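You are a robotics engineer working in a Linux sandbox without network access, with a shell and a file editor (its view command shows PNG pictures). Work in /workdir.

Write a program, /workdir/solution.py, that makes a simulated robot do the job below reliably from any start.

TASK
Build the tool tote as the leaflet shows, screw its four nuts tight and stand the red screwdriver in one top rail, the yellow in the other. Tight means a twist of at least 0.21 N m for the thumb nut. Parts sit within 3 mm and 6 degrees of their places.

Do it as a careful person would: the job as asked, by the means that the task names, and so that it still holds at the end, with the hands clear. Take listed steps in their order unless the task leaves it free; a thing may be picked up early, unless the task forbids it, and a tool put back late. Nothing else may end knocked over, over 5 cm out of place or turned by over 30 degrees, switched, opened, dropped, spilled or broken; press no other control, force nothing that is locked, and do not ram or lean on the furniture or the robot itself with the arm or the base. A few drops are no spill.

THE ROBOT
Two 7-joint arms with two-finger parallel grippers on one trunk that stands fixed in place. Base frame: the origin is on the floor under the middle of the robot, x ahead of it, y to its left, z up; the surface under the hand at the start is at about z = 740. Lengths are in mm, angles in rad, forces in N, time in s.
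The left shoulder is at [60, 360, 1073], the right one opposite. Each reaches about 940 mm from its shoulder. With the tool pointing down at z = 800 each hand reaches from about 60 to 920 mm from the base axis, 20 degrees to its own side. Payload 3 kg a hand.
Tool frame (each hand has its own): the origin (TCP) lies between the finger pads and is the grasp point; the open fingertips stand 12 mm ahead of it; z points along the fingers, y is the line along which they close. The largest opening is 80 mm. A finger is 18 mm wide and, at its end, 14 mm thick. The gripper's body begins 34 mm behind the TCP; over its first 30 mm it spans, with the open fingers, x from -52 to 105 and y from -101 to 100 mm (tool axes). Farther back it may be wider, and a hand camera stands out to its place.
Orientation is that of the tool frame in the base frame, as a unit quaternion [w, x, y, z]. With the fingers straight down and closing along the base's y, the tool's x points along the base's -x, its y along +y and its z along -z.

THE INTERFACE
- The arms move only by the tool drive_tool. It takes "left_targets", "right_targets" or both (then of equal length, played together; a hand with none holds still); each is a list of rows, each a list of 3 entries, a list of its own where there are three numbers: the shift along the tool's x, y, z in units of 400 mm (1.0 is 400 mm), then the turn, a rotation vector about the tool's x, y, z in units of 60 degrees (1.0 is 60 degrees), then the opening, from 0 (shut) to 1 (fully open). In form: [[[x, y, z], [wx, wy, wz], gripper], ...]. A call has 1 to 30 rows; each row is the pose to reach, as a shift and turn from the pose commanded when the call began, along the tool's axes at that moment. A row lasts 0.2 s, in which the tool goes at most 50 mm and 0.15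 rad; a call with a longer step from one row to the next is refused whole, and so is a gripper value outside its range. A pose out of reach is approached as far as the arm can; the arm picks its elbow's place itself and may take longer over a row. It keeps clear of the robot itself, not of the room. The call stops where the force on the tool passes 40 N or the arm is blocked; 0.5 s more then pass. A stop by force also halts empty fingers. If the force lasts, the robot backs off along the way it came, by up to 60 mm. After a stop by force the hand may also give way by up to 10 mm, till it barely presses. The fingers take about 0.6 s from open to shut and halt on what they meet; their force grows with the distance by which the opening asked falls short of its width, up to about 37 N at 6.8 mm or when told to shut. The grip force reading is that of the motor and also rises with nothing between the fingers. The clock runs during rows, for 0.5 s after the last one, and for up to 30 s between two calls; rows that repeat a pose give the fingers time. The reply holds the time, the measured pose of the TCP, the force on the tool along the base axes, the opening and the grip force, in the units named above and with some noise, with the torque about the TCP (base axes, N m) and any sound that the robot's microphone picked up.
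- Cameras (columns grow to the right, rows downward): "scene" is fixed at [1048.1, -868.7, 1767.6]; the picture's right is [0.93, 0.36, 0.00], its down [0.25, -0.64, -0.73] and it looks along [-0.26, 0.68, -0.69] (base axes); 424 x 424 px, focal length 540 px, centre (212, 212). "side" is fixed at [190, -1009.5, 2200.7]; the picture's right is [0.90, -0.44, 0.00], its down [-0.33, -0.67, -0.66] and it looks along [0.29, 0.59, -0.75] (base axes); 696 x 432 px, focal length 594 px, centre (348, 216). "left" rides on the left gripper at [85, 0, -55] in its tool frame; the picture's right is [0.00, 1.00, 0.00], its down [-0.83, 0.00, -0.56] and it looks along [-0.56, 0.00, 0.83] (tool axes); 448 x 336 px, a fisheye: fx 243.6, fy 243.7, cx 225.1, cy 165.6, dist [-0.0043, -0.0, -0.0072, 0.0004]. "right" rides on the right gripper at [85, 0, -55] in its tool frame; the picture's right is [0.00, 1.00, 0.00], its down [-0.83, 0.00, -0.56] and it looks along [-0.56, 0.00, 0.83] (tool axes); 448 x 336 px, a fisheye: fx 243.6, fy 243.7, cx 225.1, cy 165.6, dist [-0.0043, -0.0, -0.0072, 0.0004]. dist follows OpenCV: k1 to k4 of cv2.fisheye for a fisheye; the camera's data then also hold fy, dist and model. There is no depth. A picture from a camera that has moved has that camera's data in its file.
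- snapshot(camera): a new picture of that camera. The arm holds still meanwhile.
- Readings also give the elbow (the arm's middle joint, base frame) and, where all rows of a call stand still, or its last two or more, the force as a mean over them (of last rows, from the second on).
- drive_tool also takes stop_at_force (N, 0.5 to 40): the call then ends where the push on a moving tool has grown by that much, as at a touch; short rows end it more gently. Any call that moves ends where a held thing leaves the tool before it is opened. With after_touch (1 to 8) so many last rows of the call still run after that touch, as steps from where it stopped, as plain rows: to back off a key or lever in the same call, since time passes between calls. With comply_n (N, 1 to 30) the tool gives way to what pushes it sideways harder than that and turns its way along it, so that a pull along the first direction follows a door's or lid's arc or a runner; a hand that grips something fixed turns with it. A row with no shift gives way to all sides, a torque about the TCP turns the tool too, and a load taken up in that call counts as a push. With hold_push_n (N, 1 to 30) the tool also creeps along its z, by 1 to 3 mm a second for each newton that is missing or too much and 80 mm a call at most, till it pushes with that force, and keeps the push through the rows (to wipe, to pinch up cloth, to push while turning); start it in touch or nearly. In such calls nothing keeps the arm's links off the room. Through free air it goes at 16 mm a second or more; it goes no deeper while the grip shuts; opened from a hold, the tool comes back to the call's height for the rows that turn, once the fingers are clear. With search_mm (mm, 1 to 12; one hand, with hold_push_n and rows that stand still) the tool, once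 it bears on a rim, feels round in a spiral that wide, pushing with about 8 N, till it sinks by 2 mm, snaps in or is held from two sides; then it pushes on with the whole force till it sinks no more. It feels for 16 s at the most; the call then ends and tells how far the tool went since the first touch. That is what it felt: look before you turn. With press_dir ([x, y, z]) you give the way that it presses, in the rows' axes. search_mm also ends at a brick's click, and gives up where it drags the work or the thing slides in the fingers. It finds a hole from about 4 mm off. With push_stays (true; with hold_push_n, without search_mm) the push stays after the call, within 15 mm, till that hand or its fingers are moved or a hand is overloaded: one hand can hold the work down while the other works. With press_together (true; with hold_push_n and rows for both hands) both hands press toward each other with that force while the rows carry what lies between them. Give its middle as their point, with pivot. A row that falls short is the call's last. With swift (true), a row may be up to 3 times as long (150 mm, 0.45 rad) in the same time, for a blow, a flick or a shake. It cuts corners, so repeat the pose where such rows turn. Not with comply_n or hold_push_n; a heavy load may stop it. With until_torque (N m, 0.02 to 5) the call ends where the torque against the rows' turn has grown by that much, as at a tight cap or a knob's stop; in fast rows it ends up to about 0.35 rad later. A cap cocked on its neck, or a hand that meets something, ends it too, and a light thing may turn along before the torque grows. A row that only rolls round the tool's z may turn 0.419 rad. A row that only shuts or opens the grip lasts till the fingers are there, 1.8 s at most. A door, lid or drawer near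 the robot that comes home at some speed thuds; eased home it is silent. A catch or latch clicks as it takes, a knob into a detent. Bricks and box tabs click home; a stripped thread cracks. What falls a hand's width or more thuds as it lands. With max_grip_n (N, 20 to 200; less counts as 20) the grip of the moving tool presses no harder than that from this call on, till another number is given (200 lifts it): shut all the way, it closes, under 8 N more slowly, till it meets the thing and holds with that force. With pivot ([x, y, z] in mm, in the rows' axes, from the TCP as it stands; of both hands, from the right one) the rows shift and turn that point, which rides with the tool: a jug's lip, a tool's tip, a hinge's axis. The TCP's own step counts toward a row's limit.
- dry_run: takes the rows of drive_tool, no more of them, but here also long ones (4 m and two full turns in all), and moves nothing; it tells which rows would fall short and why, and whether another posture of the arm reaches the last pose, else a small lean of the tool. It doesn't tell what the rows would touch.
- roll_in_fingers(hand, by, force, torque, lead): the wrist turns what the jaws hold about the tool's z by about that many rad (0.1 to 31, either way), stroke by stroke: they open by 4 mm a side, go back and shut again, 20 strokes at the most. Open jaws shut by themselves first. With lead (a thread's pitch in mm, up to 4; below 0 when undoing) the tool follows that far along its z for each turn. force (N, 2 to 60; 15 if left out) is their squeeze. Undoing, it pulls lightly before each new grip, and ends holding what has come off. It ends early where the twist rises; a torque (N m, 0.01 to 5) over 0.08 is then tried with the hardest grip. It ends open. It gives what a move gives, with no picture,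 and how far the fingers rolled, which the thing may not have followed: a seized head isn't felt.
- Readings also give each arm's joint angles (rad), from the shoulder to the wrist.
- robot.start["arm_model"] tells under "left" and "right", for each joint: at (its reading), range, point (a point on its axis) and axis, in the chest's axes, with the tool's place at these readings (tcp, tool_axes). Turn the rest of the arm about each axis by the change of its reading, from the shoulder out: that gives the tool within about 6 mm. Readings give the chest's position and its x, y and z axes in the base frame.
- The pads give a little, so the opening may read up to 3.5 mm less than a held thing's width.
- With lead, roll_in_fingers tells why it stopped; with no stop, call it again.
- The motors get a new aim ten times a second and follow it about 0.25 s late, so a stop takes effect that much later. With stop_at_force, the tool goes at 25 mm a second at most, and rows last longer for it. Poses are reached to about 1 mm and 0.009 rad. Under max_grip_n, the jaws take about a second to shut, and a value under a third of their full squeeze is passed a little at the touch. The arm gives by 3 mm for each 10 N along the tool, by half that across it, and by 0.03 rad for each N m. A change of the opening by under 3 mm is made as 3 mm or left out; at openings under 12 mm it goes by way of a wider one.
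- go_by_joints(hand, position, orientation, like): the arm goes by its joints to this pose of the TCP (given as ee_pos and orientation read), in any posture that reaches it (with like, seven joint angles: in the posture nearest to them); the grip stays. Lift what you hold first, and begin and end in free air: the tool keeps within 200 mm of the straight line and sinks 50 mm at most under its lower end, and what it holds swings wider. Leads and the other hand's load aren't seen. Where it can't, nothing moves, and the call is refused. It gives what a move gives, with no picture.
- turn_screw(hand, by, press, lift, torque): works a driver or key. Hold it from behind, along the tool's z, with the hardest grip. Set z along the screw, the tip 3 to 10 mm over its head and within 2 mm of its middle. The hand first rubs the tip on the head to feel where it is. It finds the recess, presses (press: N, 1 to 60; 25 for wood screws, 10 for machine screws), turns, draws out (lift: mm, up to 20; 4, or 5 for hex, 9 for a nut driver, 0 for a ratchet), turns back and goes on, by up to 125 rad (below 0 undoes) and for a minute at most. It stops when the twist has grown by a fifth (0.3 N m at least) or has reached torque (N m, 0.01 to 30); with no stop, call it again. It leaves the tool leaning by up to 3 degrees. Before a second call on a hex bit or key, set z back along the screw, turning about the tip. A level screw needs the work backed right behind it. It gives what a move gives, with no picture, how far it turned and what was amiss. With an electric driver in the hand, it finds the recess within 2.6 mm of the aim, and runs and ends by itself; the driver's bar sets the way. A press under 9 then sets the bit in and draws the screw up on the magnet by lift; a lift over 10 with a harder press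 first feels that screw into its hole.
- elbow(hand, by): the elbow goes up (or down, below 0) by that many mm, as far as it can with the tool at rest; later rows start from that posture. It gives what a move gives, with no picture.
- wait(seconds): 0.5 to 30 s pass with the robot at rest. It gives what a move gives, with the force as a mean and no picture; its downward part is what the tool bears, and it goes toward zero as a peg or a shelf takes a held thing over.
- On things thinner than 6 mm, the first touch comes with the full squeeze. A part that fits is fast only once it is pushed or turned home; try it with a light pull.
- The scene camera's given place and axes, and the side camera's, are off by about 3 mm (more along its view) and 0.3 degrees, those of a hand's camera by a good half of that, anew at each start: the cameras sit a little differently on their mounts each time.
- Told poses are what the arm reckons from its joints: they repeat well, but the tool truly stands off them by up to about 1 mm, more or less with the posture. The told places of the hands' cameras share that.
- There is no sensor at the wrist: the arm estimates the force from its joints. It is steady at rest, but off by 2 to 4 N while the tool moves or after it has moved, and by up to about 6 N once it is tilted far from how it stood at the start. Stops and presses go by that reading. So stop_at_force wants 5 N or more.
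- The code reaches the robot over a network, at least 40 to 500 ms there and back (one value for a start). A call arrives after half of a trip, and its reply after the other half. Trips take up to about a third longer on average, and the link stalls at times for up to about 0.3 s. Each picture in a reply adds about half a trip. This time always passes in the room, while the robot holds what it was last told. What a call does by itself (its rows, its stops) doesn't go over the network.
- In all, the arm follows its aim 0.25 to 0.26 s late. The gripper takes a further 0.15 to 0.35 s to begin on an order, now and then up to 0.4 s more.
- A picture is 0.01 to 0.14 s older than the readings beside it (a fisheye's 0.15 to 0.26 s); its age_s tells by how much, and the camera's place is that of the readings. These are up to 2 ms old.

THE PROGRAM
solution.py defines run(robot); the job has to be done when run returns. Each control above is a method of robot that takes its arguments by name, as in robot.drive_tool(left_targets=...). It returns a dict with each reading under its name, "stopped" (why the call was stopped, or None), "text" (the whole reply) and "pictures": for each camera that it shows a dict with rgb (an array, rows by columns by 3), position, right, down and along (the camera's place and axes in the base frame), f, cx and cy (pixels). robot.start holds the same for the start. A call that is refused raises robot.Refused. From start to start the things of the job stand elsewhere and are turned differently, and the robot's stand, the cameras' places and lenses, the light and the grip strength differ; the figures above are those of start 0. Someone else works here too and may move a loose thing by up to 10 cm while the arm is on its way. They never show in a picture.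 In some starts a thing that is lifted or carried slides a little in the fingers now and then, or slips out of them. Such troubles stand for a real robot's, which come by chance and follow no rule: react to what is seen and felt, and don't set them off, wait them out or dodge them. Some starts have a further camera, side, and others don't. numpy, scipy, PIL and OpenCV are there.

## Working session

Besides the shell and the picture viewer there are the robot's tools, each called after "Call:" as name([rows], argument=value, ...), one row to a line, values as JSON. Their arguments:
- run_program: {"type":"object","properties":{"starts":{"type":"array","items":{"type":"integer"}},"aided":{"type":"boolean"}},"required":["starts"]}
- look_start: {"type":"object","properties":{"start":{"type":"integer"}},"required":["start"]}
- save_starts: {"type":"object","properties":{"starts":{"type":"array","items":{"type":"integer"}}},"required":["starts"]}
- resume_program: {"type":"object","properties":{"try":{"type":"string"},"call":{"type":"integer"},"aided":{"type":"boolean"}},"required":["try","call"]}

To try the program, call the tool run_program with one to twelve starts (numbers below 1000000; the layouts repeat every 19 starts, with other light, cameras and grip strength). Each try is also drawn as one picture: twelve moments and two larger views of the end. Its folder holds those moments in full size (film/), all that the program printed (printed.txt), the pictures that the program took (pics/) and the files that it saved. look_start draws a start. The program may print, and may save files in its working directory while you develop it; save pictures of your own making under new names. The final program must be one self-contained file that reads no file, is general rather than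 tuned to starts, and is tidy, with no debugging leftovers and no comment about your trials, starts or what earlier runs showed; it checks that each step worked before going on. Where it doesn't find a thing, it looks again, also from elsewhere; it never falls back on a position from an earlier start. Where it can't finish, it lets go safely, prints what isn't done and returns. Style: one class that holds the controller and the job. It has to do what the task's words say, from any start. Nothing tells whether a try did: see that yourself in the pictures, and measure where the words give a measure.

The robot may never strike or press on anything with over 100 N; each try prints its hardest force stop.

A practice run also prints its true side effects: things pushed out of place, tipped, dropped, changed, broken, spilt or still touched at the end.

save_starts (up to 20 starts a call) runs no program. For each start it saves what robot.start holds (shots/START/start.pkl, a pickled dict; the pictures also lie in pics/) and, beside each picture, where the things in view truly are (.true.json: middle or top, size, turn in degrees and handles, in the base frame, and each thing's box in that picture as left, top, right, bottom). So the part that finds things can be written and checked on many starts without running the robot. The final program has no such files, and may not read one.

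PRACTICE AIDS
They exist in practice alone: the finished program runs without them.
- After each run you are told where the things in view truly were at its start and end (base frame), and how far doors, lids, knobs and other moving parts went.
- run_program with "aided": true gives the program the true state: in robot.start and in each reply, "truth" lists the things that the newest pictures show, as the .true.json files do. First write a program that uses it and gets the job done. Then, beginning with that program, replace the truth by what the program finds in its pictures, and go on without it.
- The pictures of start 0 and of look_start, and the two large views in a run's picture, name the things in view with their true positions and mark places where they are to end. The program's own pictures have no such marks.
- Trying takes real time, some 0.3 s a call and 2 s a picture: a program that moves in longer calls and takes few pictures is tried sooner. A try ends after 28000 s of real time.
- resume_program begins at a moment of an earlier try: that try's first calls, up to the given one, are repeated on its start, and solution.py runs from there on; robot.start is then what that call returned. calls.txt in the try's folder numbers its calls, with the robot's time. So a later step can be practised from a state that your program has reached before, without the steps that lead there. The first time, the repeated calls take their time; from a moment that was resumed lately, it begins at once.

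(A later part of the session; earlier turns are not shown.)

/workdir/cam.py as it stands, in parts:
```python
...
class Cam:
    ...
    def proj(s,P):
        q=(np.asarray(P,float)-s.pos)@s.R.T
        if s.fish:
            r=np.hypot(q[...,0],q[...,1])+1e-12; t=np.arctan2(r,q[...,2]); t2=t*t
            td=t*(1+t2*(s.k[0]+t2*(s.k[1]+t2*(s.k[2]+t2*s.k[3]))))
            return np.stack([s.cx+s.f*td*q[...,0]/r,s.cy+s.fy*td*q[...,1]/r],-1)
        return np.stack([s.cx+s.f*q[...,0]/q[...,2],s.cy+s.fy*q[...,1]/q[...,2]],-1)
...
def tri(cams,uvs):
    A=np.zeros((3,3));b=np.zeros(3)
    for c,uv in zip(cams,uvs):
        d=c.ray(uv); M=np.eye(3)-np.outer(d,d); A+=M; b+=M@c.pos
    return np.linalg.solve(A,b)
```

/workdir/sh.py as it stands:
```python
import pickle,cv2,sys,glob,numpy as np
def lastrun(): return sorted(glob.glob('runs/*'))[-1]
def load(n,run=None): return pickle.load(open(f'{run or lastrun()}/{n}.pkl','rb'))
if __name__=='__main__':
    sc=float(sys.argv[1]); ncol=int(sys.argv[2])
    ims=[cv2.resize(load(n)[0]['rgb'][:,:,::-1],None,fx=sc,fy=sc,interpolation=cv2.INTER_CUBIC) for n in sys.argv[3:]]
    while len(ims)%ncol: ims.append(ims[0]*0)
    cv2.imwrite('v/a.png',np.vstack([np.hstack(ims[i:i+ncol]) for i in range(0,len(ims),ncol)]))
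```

Call:
run_program(starts=[0], aided=true)

```text
start 0: the program ran to its end; ended at 66 s after 51 calls; force stops 0; side effects: tote driver block tipped; picture: runs/003_start0/film.png
truly, at the start (base frame, mm): tote floor middle [696.0, 125.0, 793.0], turned -81.0 degrees; slotted corner post middle [865.0, 174.0, 777.0], turned -139.0 degrees; slotted corner post middle [608.0, -67.0, 777.0], turned 81.0 degrees; slotted corner post middle [690.0, -371.0, 777.0], turned 4.0 degrees; slotted corner post middle [550.0, 5.0, 777.0], turned -50.0 degrees; long side board middle [723.0, 466.0, 781.0], turned -79.0 degrees; short end board middle [613.0, 373.0, 781.0], turned -79.0 degrees; notched divider middle [675.0, 383.0, 783.0], turned -79.0 degrees; long side board middle [785.0, 477.0, 781.0], turned -79.0 degrees; short end board middle [586.0, 511.0, 781.0], turned -79.0 degrees; notched divider middle [648.0, 525.0, 783.0], turned -79.0 degrees; handle board middle [847.0, 489.0, 820.0], turned -79.0 degrees; top rail middle [719.0, -100.0, 745.0], turned -82.0 degrees; short screwdriver middle [753.0, -293.0, 812.0], turned -61.0 degrees; top rail middle [877.0, -77.0, 745.0], turned 11.0 degrees; short screwdriver middle [710.0, -217.0, 812.0], turned -61.0 degrees
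truly, at the end (base frame, mm): tote floor middle [696.0, 125.0, 793.0], turned -81.0 degrees; slotted corner post middle [865.0, 174.0, 777.0], turned -139.0 degrees; slotted corner post middle [608.0, -67.0, 777.0], turned 81.0 degrees; slotted corner post middle [690.0, -371.0, 777.0], turned 4.0 degrees; slotted corner post middle [550.0, 5.0, 777.0], turned -50.0 degrees; long side board middle [723.0, 466.0, 781.0], turned -79.0 degrees; short end board middle [613.0, 373.0, 781.0], turned -79.0 degrees; notched divider middle [675.0, 383.0, 783.0], turned -79.0 degrees; long side board middle [785.0, 477.0, 781.0], turned -79.0 degrees; short end board middle [586.0, 511.0, 781.0], turned -79.0 degrees; notched divider middle [648.0, 525.0, 783.0], turned -79.0 degrees; handle board middle [847.0, 489.0, 820.0], turned -79.0 degrees; top rail middle [719.0, -100.0, 745.0], turned -82.0 degrees; short screwdriver middle [838.0, -249.0, 759.0], turned -62.0 degrees; top rail middle [878.0, -76.0, 745.0], turned 12.0 degrees; short screwdriver middle [803.0, -165.0, 758.0], turned -61.0 degrees
4 -0.2] None F [0.7, 1.7, -0.9] w 79.9 0.0 t 14.5 []
left [ 650.  300. 1000.] 9 0 err [-0.4  0.  -0.4] None F [0.4, 0.1, -2.5] w 79.9 0.1 t 17.9 []
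left [643.4 466.2 925. ] 11 0 err [ 0.1  0.3 -0.3] None F [0.7, -0.6, -2.2] w 79.9 0.2 t 19.6 []
left [731.5 477.8 940.6] 11 10 err [-0.4  0.5  0.4] None F [1.2, 1.5, -1.0] w 79.9 0.0 t 21.2 []
left [818.4 489.1 946.1] 11 25 err [-0.2 -0.4 -0.6] None F [0.8, 2.3, -2.0] w 79.9 0.1 t 22.7 []
left [683.8 363.4 945. ] 101 0 err [ 0.   0.4 -0.1] None F [1.4, 0.6, -1.1] w 79.9 0.1 t 26.1 []
left [642.2 391.5 890.6] 101 10 err [0.4 0.1 0.5] None F [1.0, 1.7, -1.6] w 79.9 0.0 t 27.5 []
left [ 550.  400. 1050.] 0 0 err [ 0.3 -0.9  0.4] None F [0.2, 2.5, -0.9] w 79.9 0.2 t 32.2 []
right [ 717.7 -366.3  824.9] 4 -15 err [-0.9  0.4 -1.1] None F [-0.6, -1.3, 1.6] w 79.9 0.0 t 34.5 []
right [ 694.8 -365.1  805. ] 4 0 err [ 0.8 -0.4  1.6] None F [0.8, 0.1, 0.4] w 79.9 0.0 t 35.9 []
right [ 600. -371. 1000.] 4 0 err [ 1.4  1.2 -0.4] None F [0.2, -0.6, 0.7] w 79.9 0.0 t 38.6 []
right [ 727.2 -100.6  824.9] 8 -15 err [ 1.3 -1.5 -1.5] None F [-0.4, -1.1, 1.4] w 79.9 0.1 t 41.0 []
right [ 650. -200. 1000.] 4 0 err [-0.1 -1.   0.1] None F [0.0, 0.3, 1.5] w 79.9 0.0 t 43.1 []
right [ 704.3 -263.3  898.9] 29 15 err [-0.5  0.9 -0.1] None F [0.0, -0.3, -0.2] w 79.9 0.1 t 45.4 []
right [ 688.5 -280.9  873.7] 29 35 err [-0.7 -1.2 -0. ] None F [-0.9, 1.2, -1.6] w 79.9 0.1 t 47.1 []
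right [ 600. -300.  950.] 0 0 err [ 0.7 -0.2  0.3] None F [0.3, -0.8, 0.8] w 79.9 0.1 t 49.3 []
right [ 595. -255.  785.] 0 0 err [-0.3 -1.  -0.4] None F [0.0, 0.1, 1.2] w 79.9 0.1 t 51.6 []
right [ 583.3 -255.   770.6] 0 10 err [0.2 0.1 0.5] None F [-0.5, 0.9, 0.2] w 79.9 0.0 t 53.0 []
right [ 600. -300. 1000.] 0 0 err [-0.5  0.4 -0.5] None F [0.4, 0.7, 0.0] w 79.9 0.1 t 55.2 []
right [ 700. -200. 1050.] -90 0 err [ 0.7  0.  -0.2] None F [-0.8, -0.1, 0.6] w 79.9 0.1 t 58.4 []
right [ 750. -150. 1020.] -160 -30 err [-11.5 -10.3   5.9] None F [-0.5, 0.3, 0.0] w 79.9 0.2 t 61.2 ['right hand out of reach, approached as far as the arm can: row 9 (row 9: joint 7 at its end (1 is at the shoulder); short by 9.0 mm and 0.14 rad)']
right [850. -50. 950.] -160 -70 err [-0.4 -0.5 -0.2] None F [-1.5, 0.6, -2.0] w 79.9 0.0 t 63.1 []
right [900.   0. 900.] -160 -70 err [-6.  -6.5  5.7] None F [0.2, 1.9, -2.3] w 79.9 0.1 t 65.3 ['right hand out of reach, approached as far as the arm can: row 2 (row 2: joint 7 at its end (1 is at the shoulder); short by 11.0 mm and 0.0 rad)']
```

```bash
cd /workdir && python3 sh.py 2 2 floor0 floor1 floor2 floor3 && cp v/a.png v/a1.png && python3 sh.py 2 2 rack0 rack1 rack2 rack3 && cp v/a.png v/a2.png && python3 sh.py 2 2 post0 post1 rail0 sd0 nut0 nut1 && cp v/a.png v/a3.png; head -c 1500 runs/003_start0/printed.txt
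```

```text
right [ 500. -350. 1050.] 0 0 err [-0.6  0.2  0.3] None F [0.2, 0.5, 0.3] w 79.9 0.0 t 1.4 []
left [700.3 134.6 939.2] 9 -20 err [-0.1  0.3  0.5] None F [1.5, 1.0, -0.8] w 79.9 0.1 t 3.6 []
left [720.3 209.6 849.2] 9 -20 err [ 0.3 -1.8  0.3] None F [-1.5, 1.6, -0.1] w 79.9 0.0 t 5.2 []
left [710.3 134.6 844.2] 9 -20 err [ 0.3  1.4 -0.9] None F [0.8, 1.2, -2.3] w 79.9 0.1 t 6.6 []
left [673.2 236.6 831.1] 9 -10 err [-0.1 -1.1  0.1] None F [-1.0, 0.8, -2.0] w 79.9 0.2 t 8.2 []
left [652.1 139.6 890.6] 9 10 err [ 0.3  1.1 -0.1] None F [-0.1, 1.6, -2.9] w 79.9 0.0 t 9.8 []
left [ 650.  200. 1000.] 9 0 err [ 0.4 -1.  -0.9] None F [0.8, 1.9, -1.7] w 79.9 0.0 t 11.4 []
left [686.7 104.  875. ] 99 0 err [ 0.1  0.4 -0.2] None F [0.7, 1.7, -0.9] w 79.9 0.0 t 14.5 []
left [ 650.  300. 1000.] 9 0 err [-0.4  0.  -0.4] None F [0.4, 0.1, -2.5] w 79.9 0.1 t 17.9 []
left [643.4 466.2 925. ] 11 0 err [ 0.1  0.3 -0.3] None F [0.7, -0.6, -2.2] w 79.9 0.2 t 19.6 []
left [731.5 477.8 940.6] 11 10 err [-0.4  0.5  0.4] None F [1.2, 1.5, -1.0] w 79.9 0.0 t 21.2 []
left [818.4 489.1 946.1] 11 25 err [-0.2 -0.4 -0.6] None F [0.8, 2.3, -2.0] w 79.9 0.1 t 22.7 []
left [683.8 363.4 945. ] 101 0 err [ 0.   0.4 -0.1] None F [1.4, 0.6, -1.1] w 79.9 0.1 t 26.1 []
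left [642.2 391.5 890.6] 101 10 err [0.4 0.1 0.5] None F [1.0, 1.7, -1.6] w 79.9 0.0 t 27.5 []
left [ 550.  400. 1050.] 0 0 err [ 0.3 -0.9  0.4] None F [0.2, 2.5, -0.9] w 79.9 0.2 t 32.2 []
right [ 717.7 -366.3  824.9] 4 -15 err [-0.9  0.4 -1.1] None
```

View /workdir/v/a1.png

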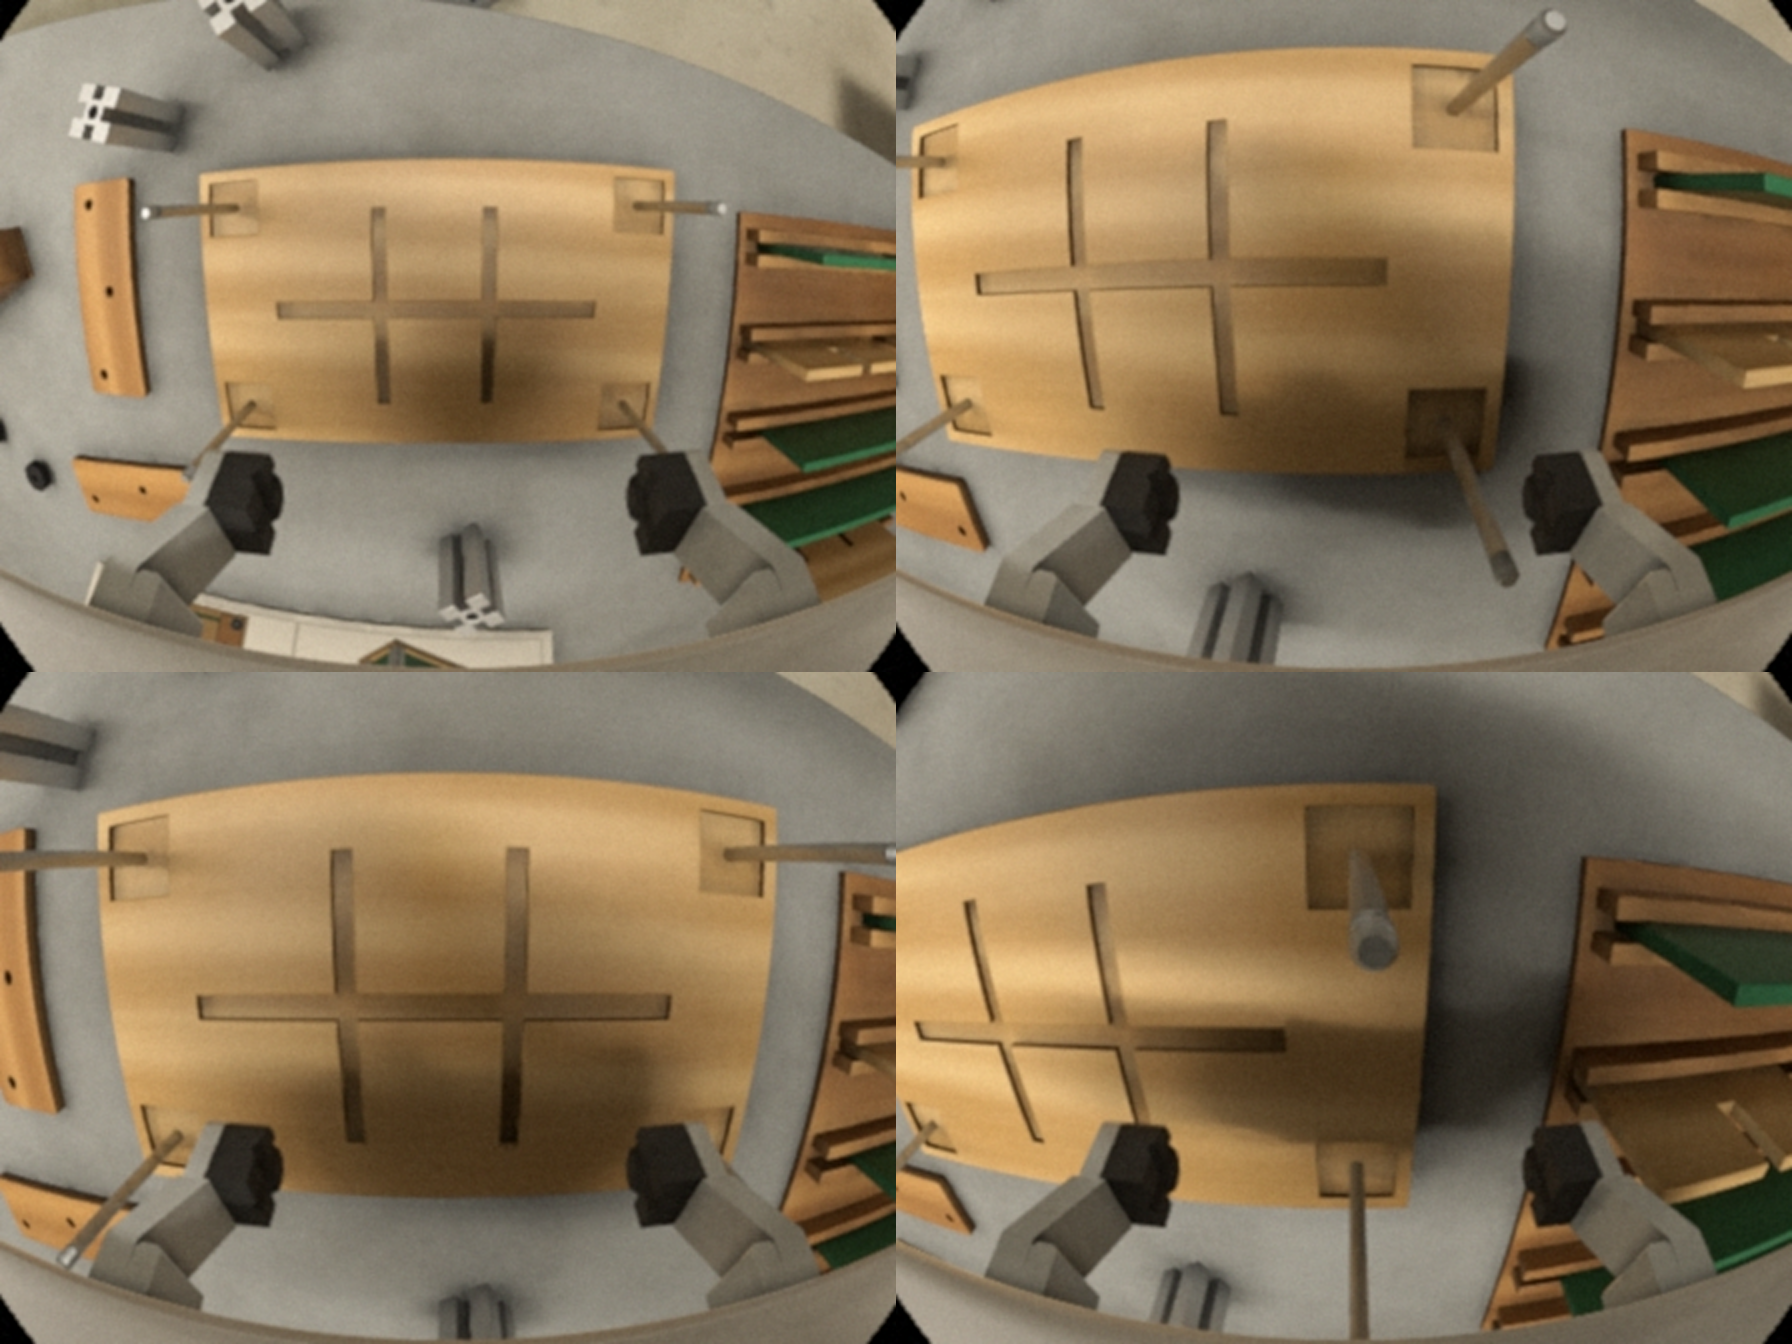

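View /workdir/v/a2.png

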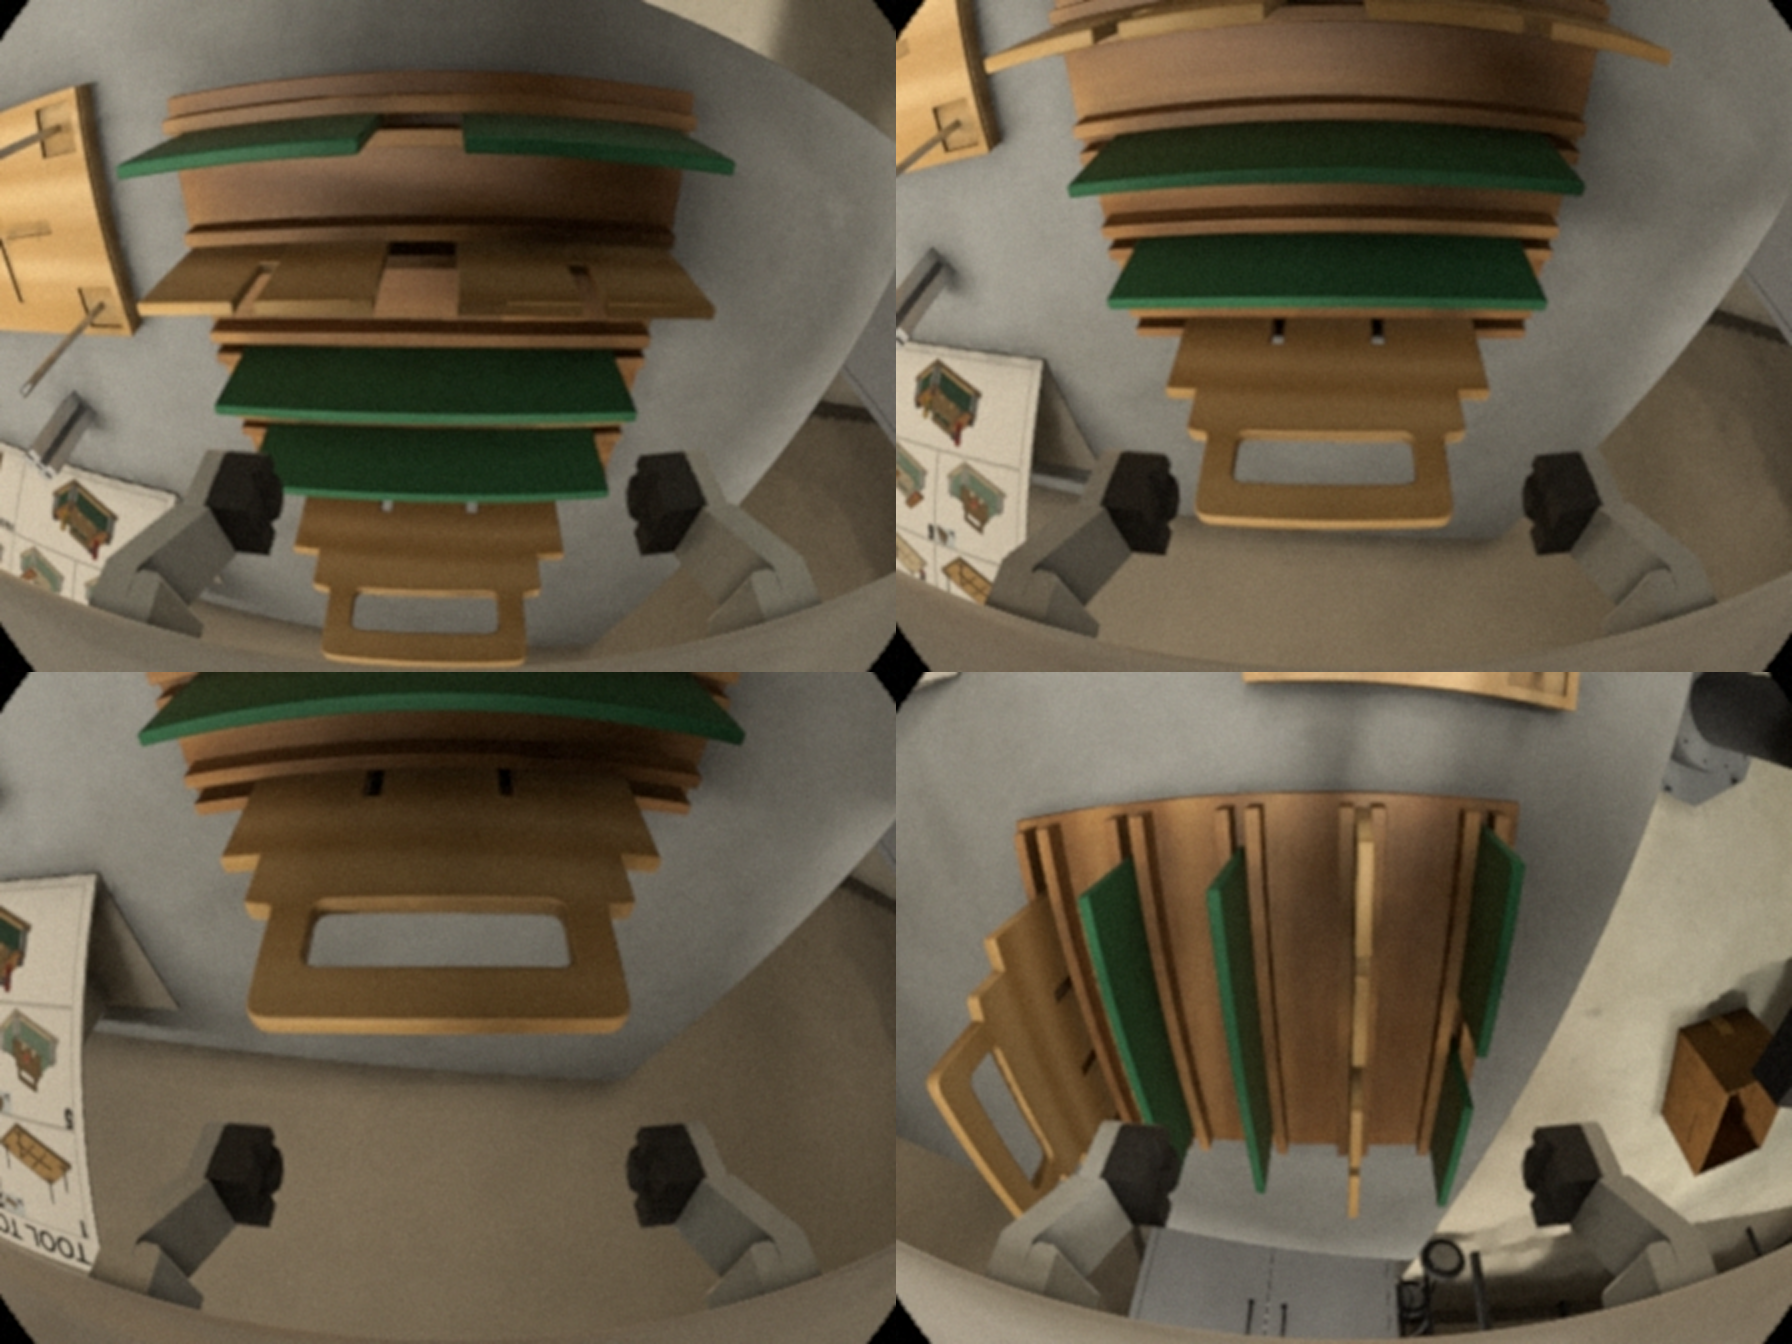

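View /workdir/v/a3.png

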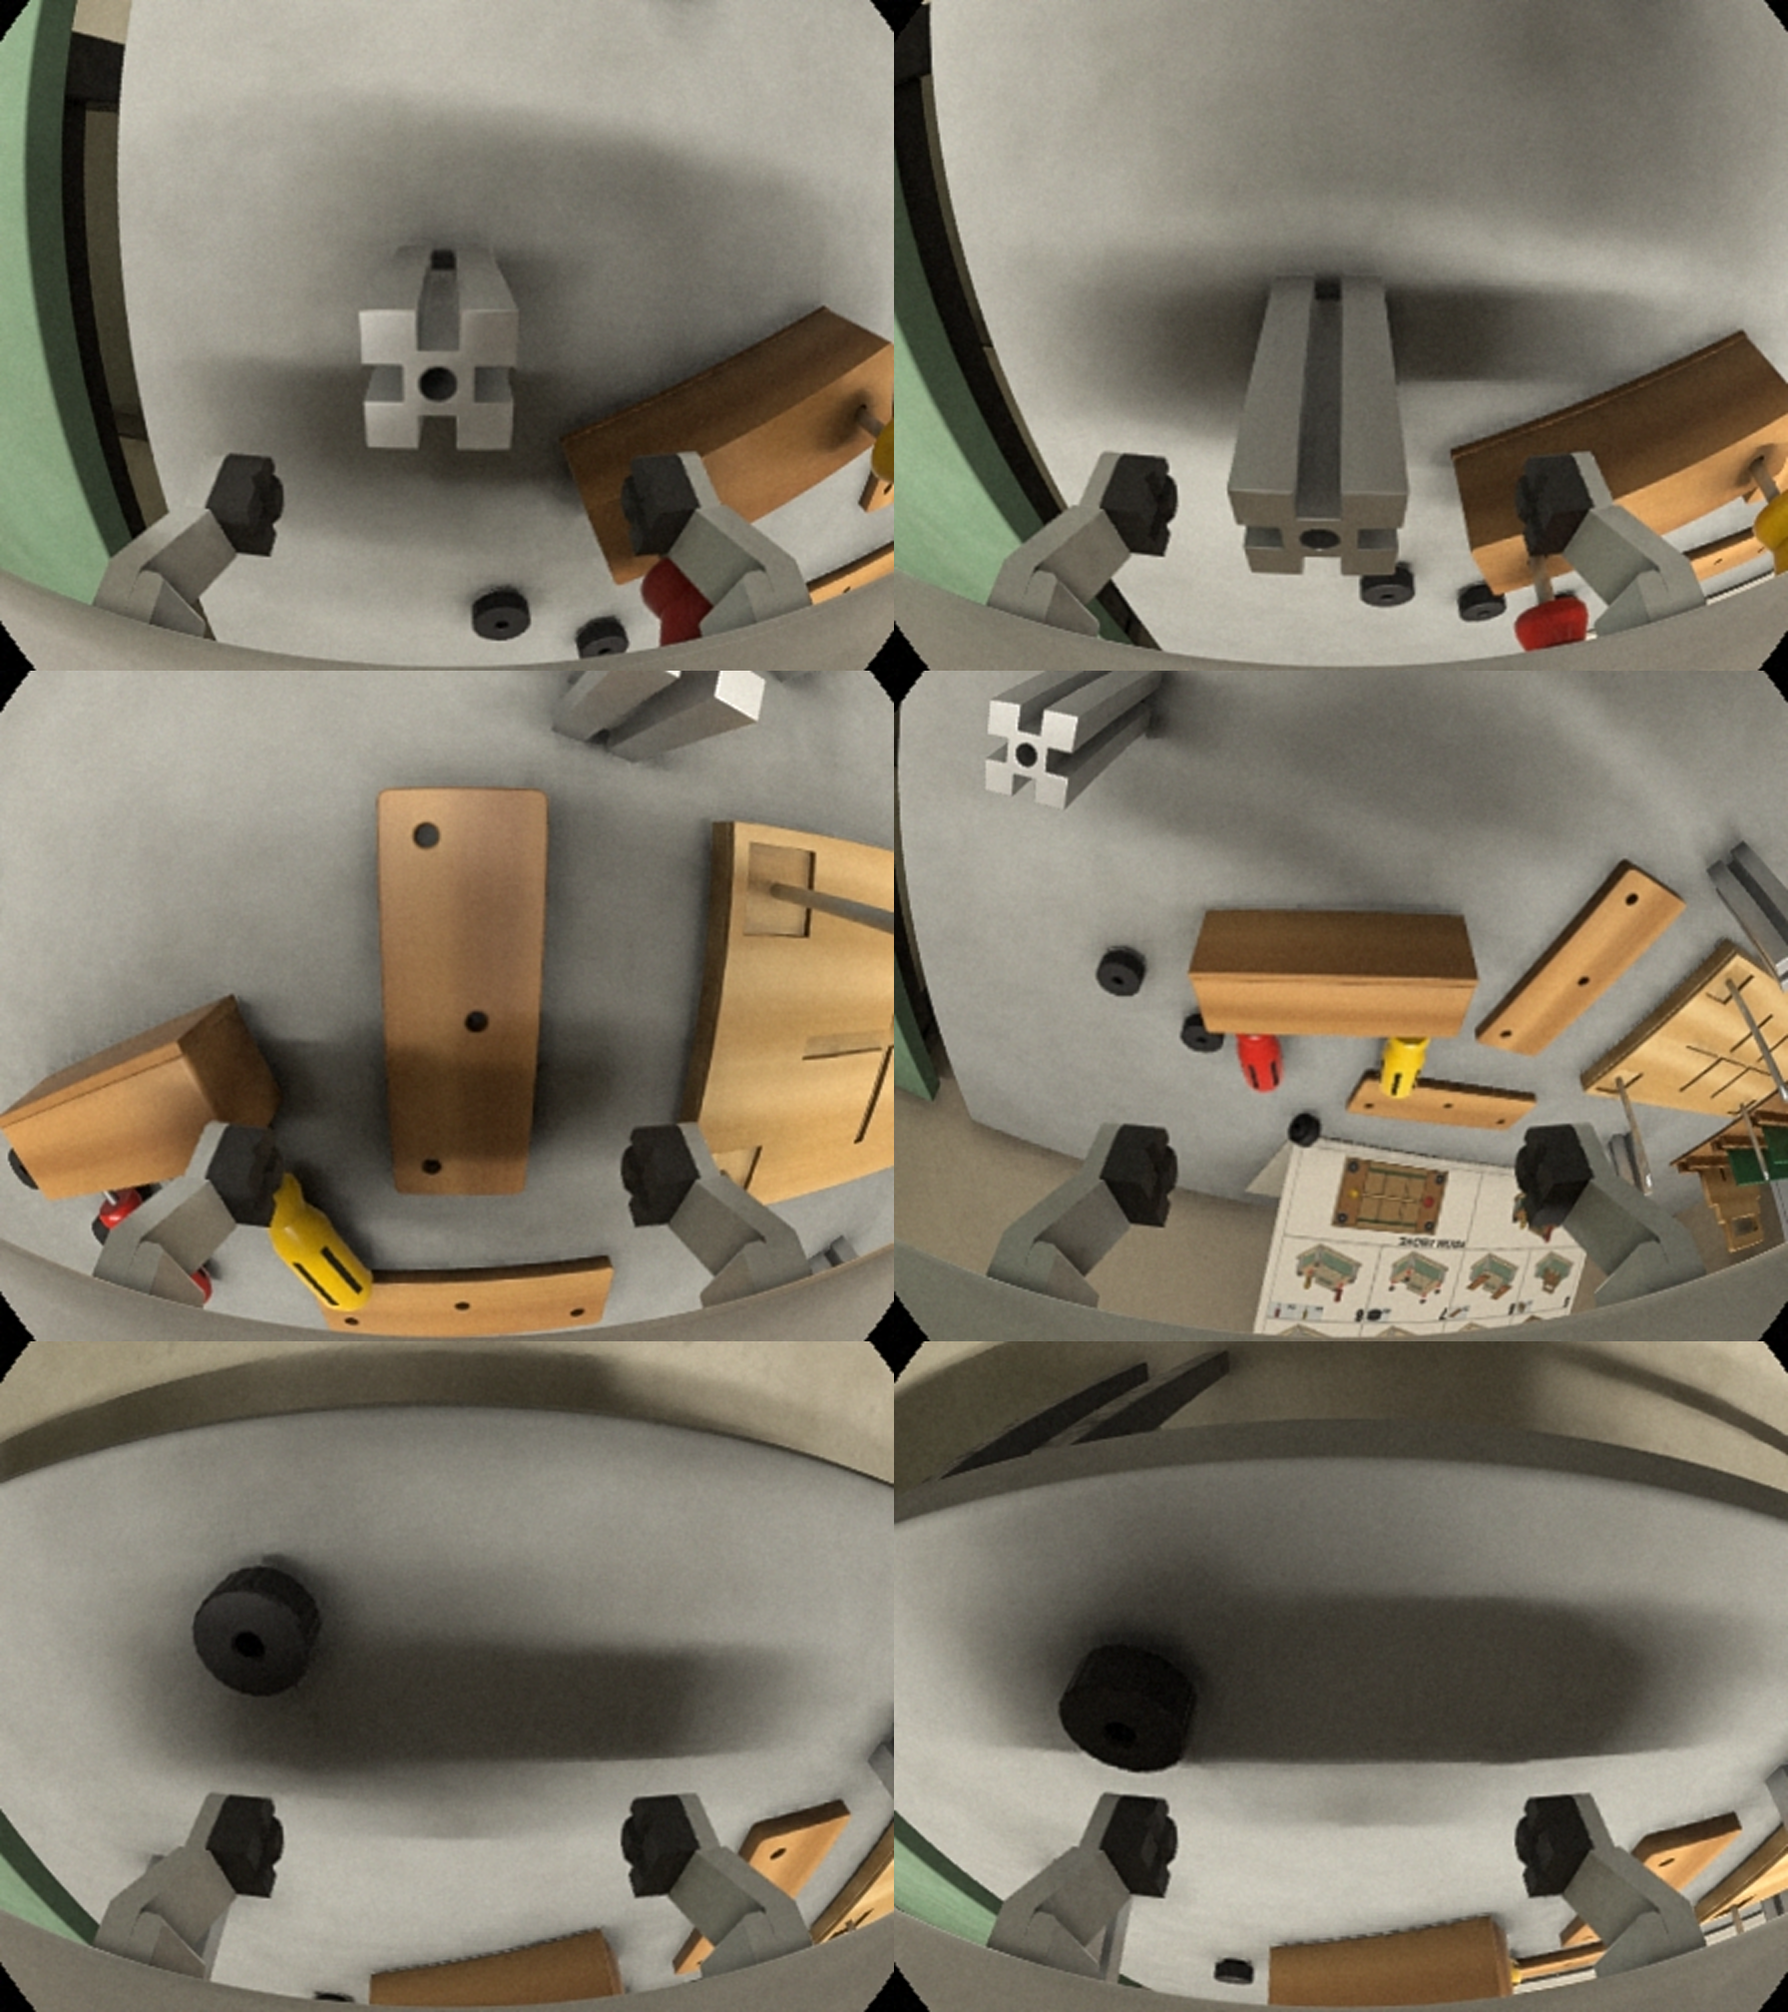

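```bash
cd /workdir && cat > rect.py <<'EOF'
import numpy as np, cv2
from cam import *; from sh import load
def rect(c,o,u,v,ur,vr,res=5,grid=10,gamma=1):
    U,V=np.meshgrid(np.arange(ur[0],ur[1],1/res),np.arange(vr[1],vr[0],-1/res))
    P=np.array(o)+U[...,None]*np.array(u)+V[...,None]*np.array(v)
    uv=c.proj(P).astype(np.float32)
    im=cv2.remap(np.ascontiguousarray(c.rgb[:,:,::-1]),uv[...,0],uv[...,1],cv2.INTER_CUBIC)
    im=(255*(im/255.)**gamma).astype(np.uint8)
    if grid:
        ov=im.copy()
        for a in range(int(np.ceil(ur[0]/grid))*grid,int(ur[1]),grid):
            x=int(round((a-ur[0])*res)); cv2.line(ov,(x,0),(x,im.shape[0]),(255,255,0),1); cv2.putText(im,str(a),(x-8,10),0,.35,(255,0,0),1); cv2.putText(ov,str(a),(x-8,10),0,.35,(255,0,0),1)
        for a in range(int(np.ceil(vr[0]/grid))*grid,int(vr[1]),grid):
            y=int(round((vr[1]-a)*res)); cv2.line(ov,(0,y),(im.shape[1],y),(255,255,0),1); cv2.putText(im,str(a),(0,y+4),0,.35,(255,0,0),1); cv2.putText(ov,str(a),(0,y+4),0,.35,(255,0,0),1)
        im=cv2.addWeighted(im,.7,ov,.3,0)
    return im
def ax(yaw):
    a=np.radians(yaw); return np.array([np.cos(a),np.sin(a),0]),np.array([-np.sin(a),np.cos(a),0])
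Z=np.array([0,0,1.])
EOF
python3 -c "
from rect import *
R='runs/003_start0'
C={n:Cam(load(n,R)[0]) for n in 'floor0 floor1 floor2 floor3 floor4 floor5 rack0 rack1 rack2 rack3 rack4 post0 post1 rail0 nut0 nut1'.split()}
f=lambda x,y:[(x%896)/2-.25,(y%672)/2-.25]
cs=[C['floor0'],C['floor1'],C['floor2'],C['floor3']]
print('corner',tri(cs,[f(674,171),f(1512,55),f(776,809),f(1436,786)]))
print('rodtop',tri([cs[0],cs[1],cs[3]],[f(721,208),f(1554,20),f(1376,952)]))
print('groove',tri(cs,[f(497,207),f(1226,120),f(529,848),f(1105,883)]))
u,v=ax(-81)
cv2.imwrite('v/a1.png',rect(C['floor2'],[696,125,752],u,v,(-150,150),(-95,95),6))
u,v=ax(-79)
cv2.imwrite('v/a2.png',np.vstack([rect(C['rack2'],np.array([847,489,746])-4.5*v,u,Z,(-110,110),(-5,160),5,gamma=.7),rect(C['rack0'],np.array([675,383,746])-3*v,u,Z,(-110,110),(-5,90),5,gamma=.7)]))
u,v=ax(4)
a=rect(C['post0'],[690,-371,814],u,v,(-25,25),(-25,25),12,5)
u,v=ax(-82)
b=rect(C['rail0'],[719,-100,750],v,u,(-85,85),(-37.5,37.5),8,10)
cv2.imwrite('v/a3.png',np.hstack([a,b]))
"
```

```text
corner [589.87123213 250.06022965 755.81684067]
rodtop [615.60594837 231.80228773 845.75495322]
groove [632.26804361 151.24025332 755.48622693]
```

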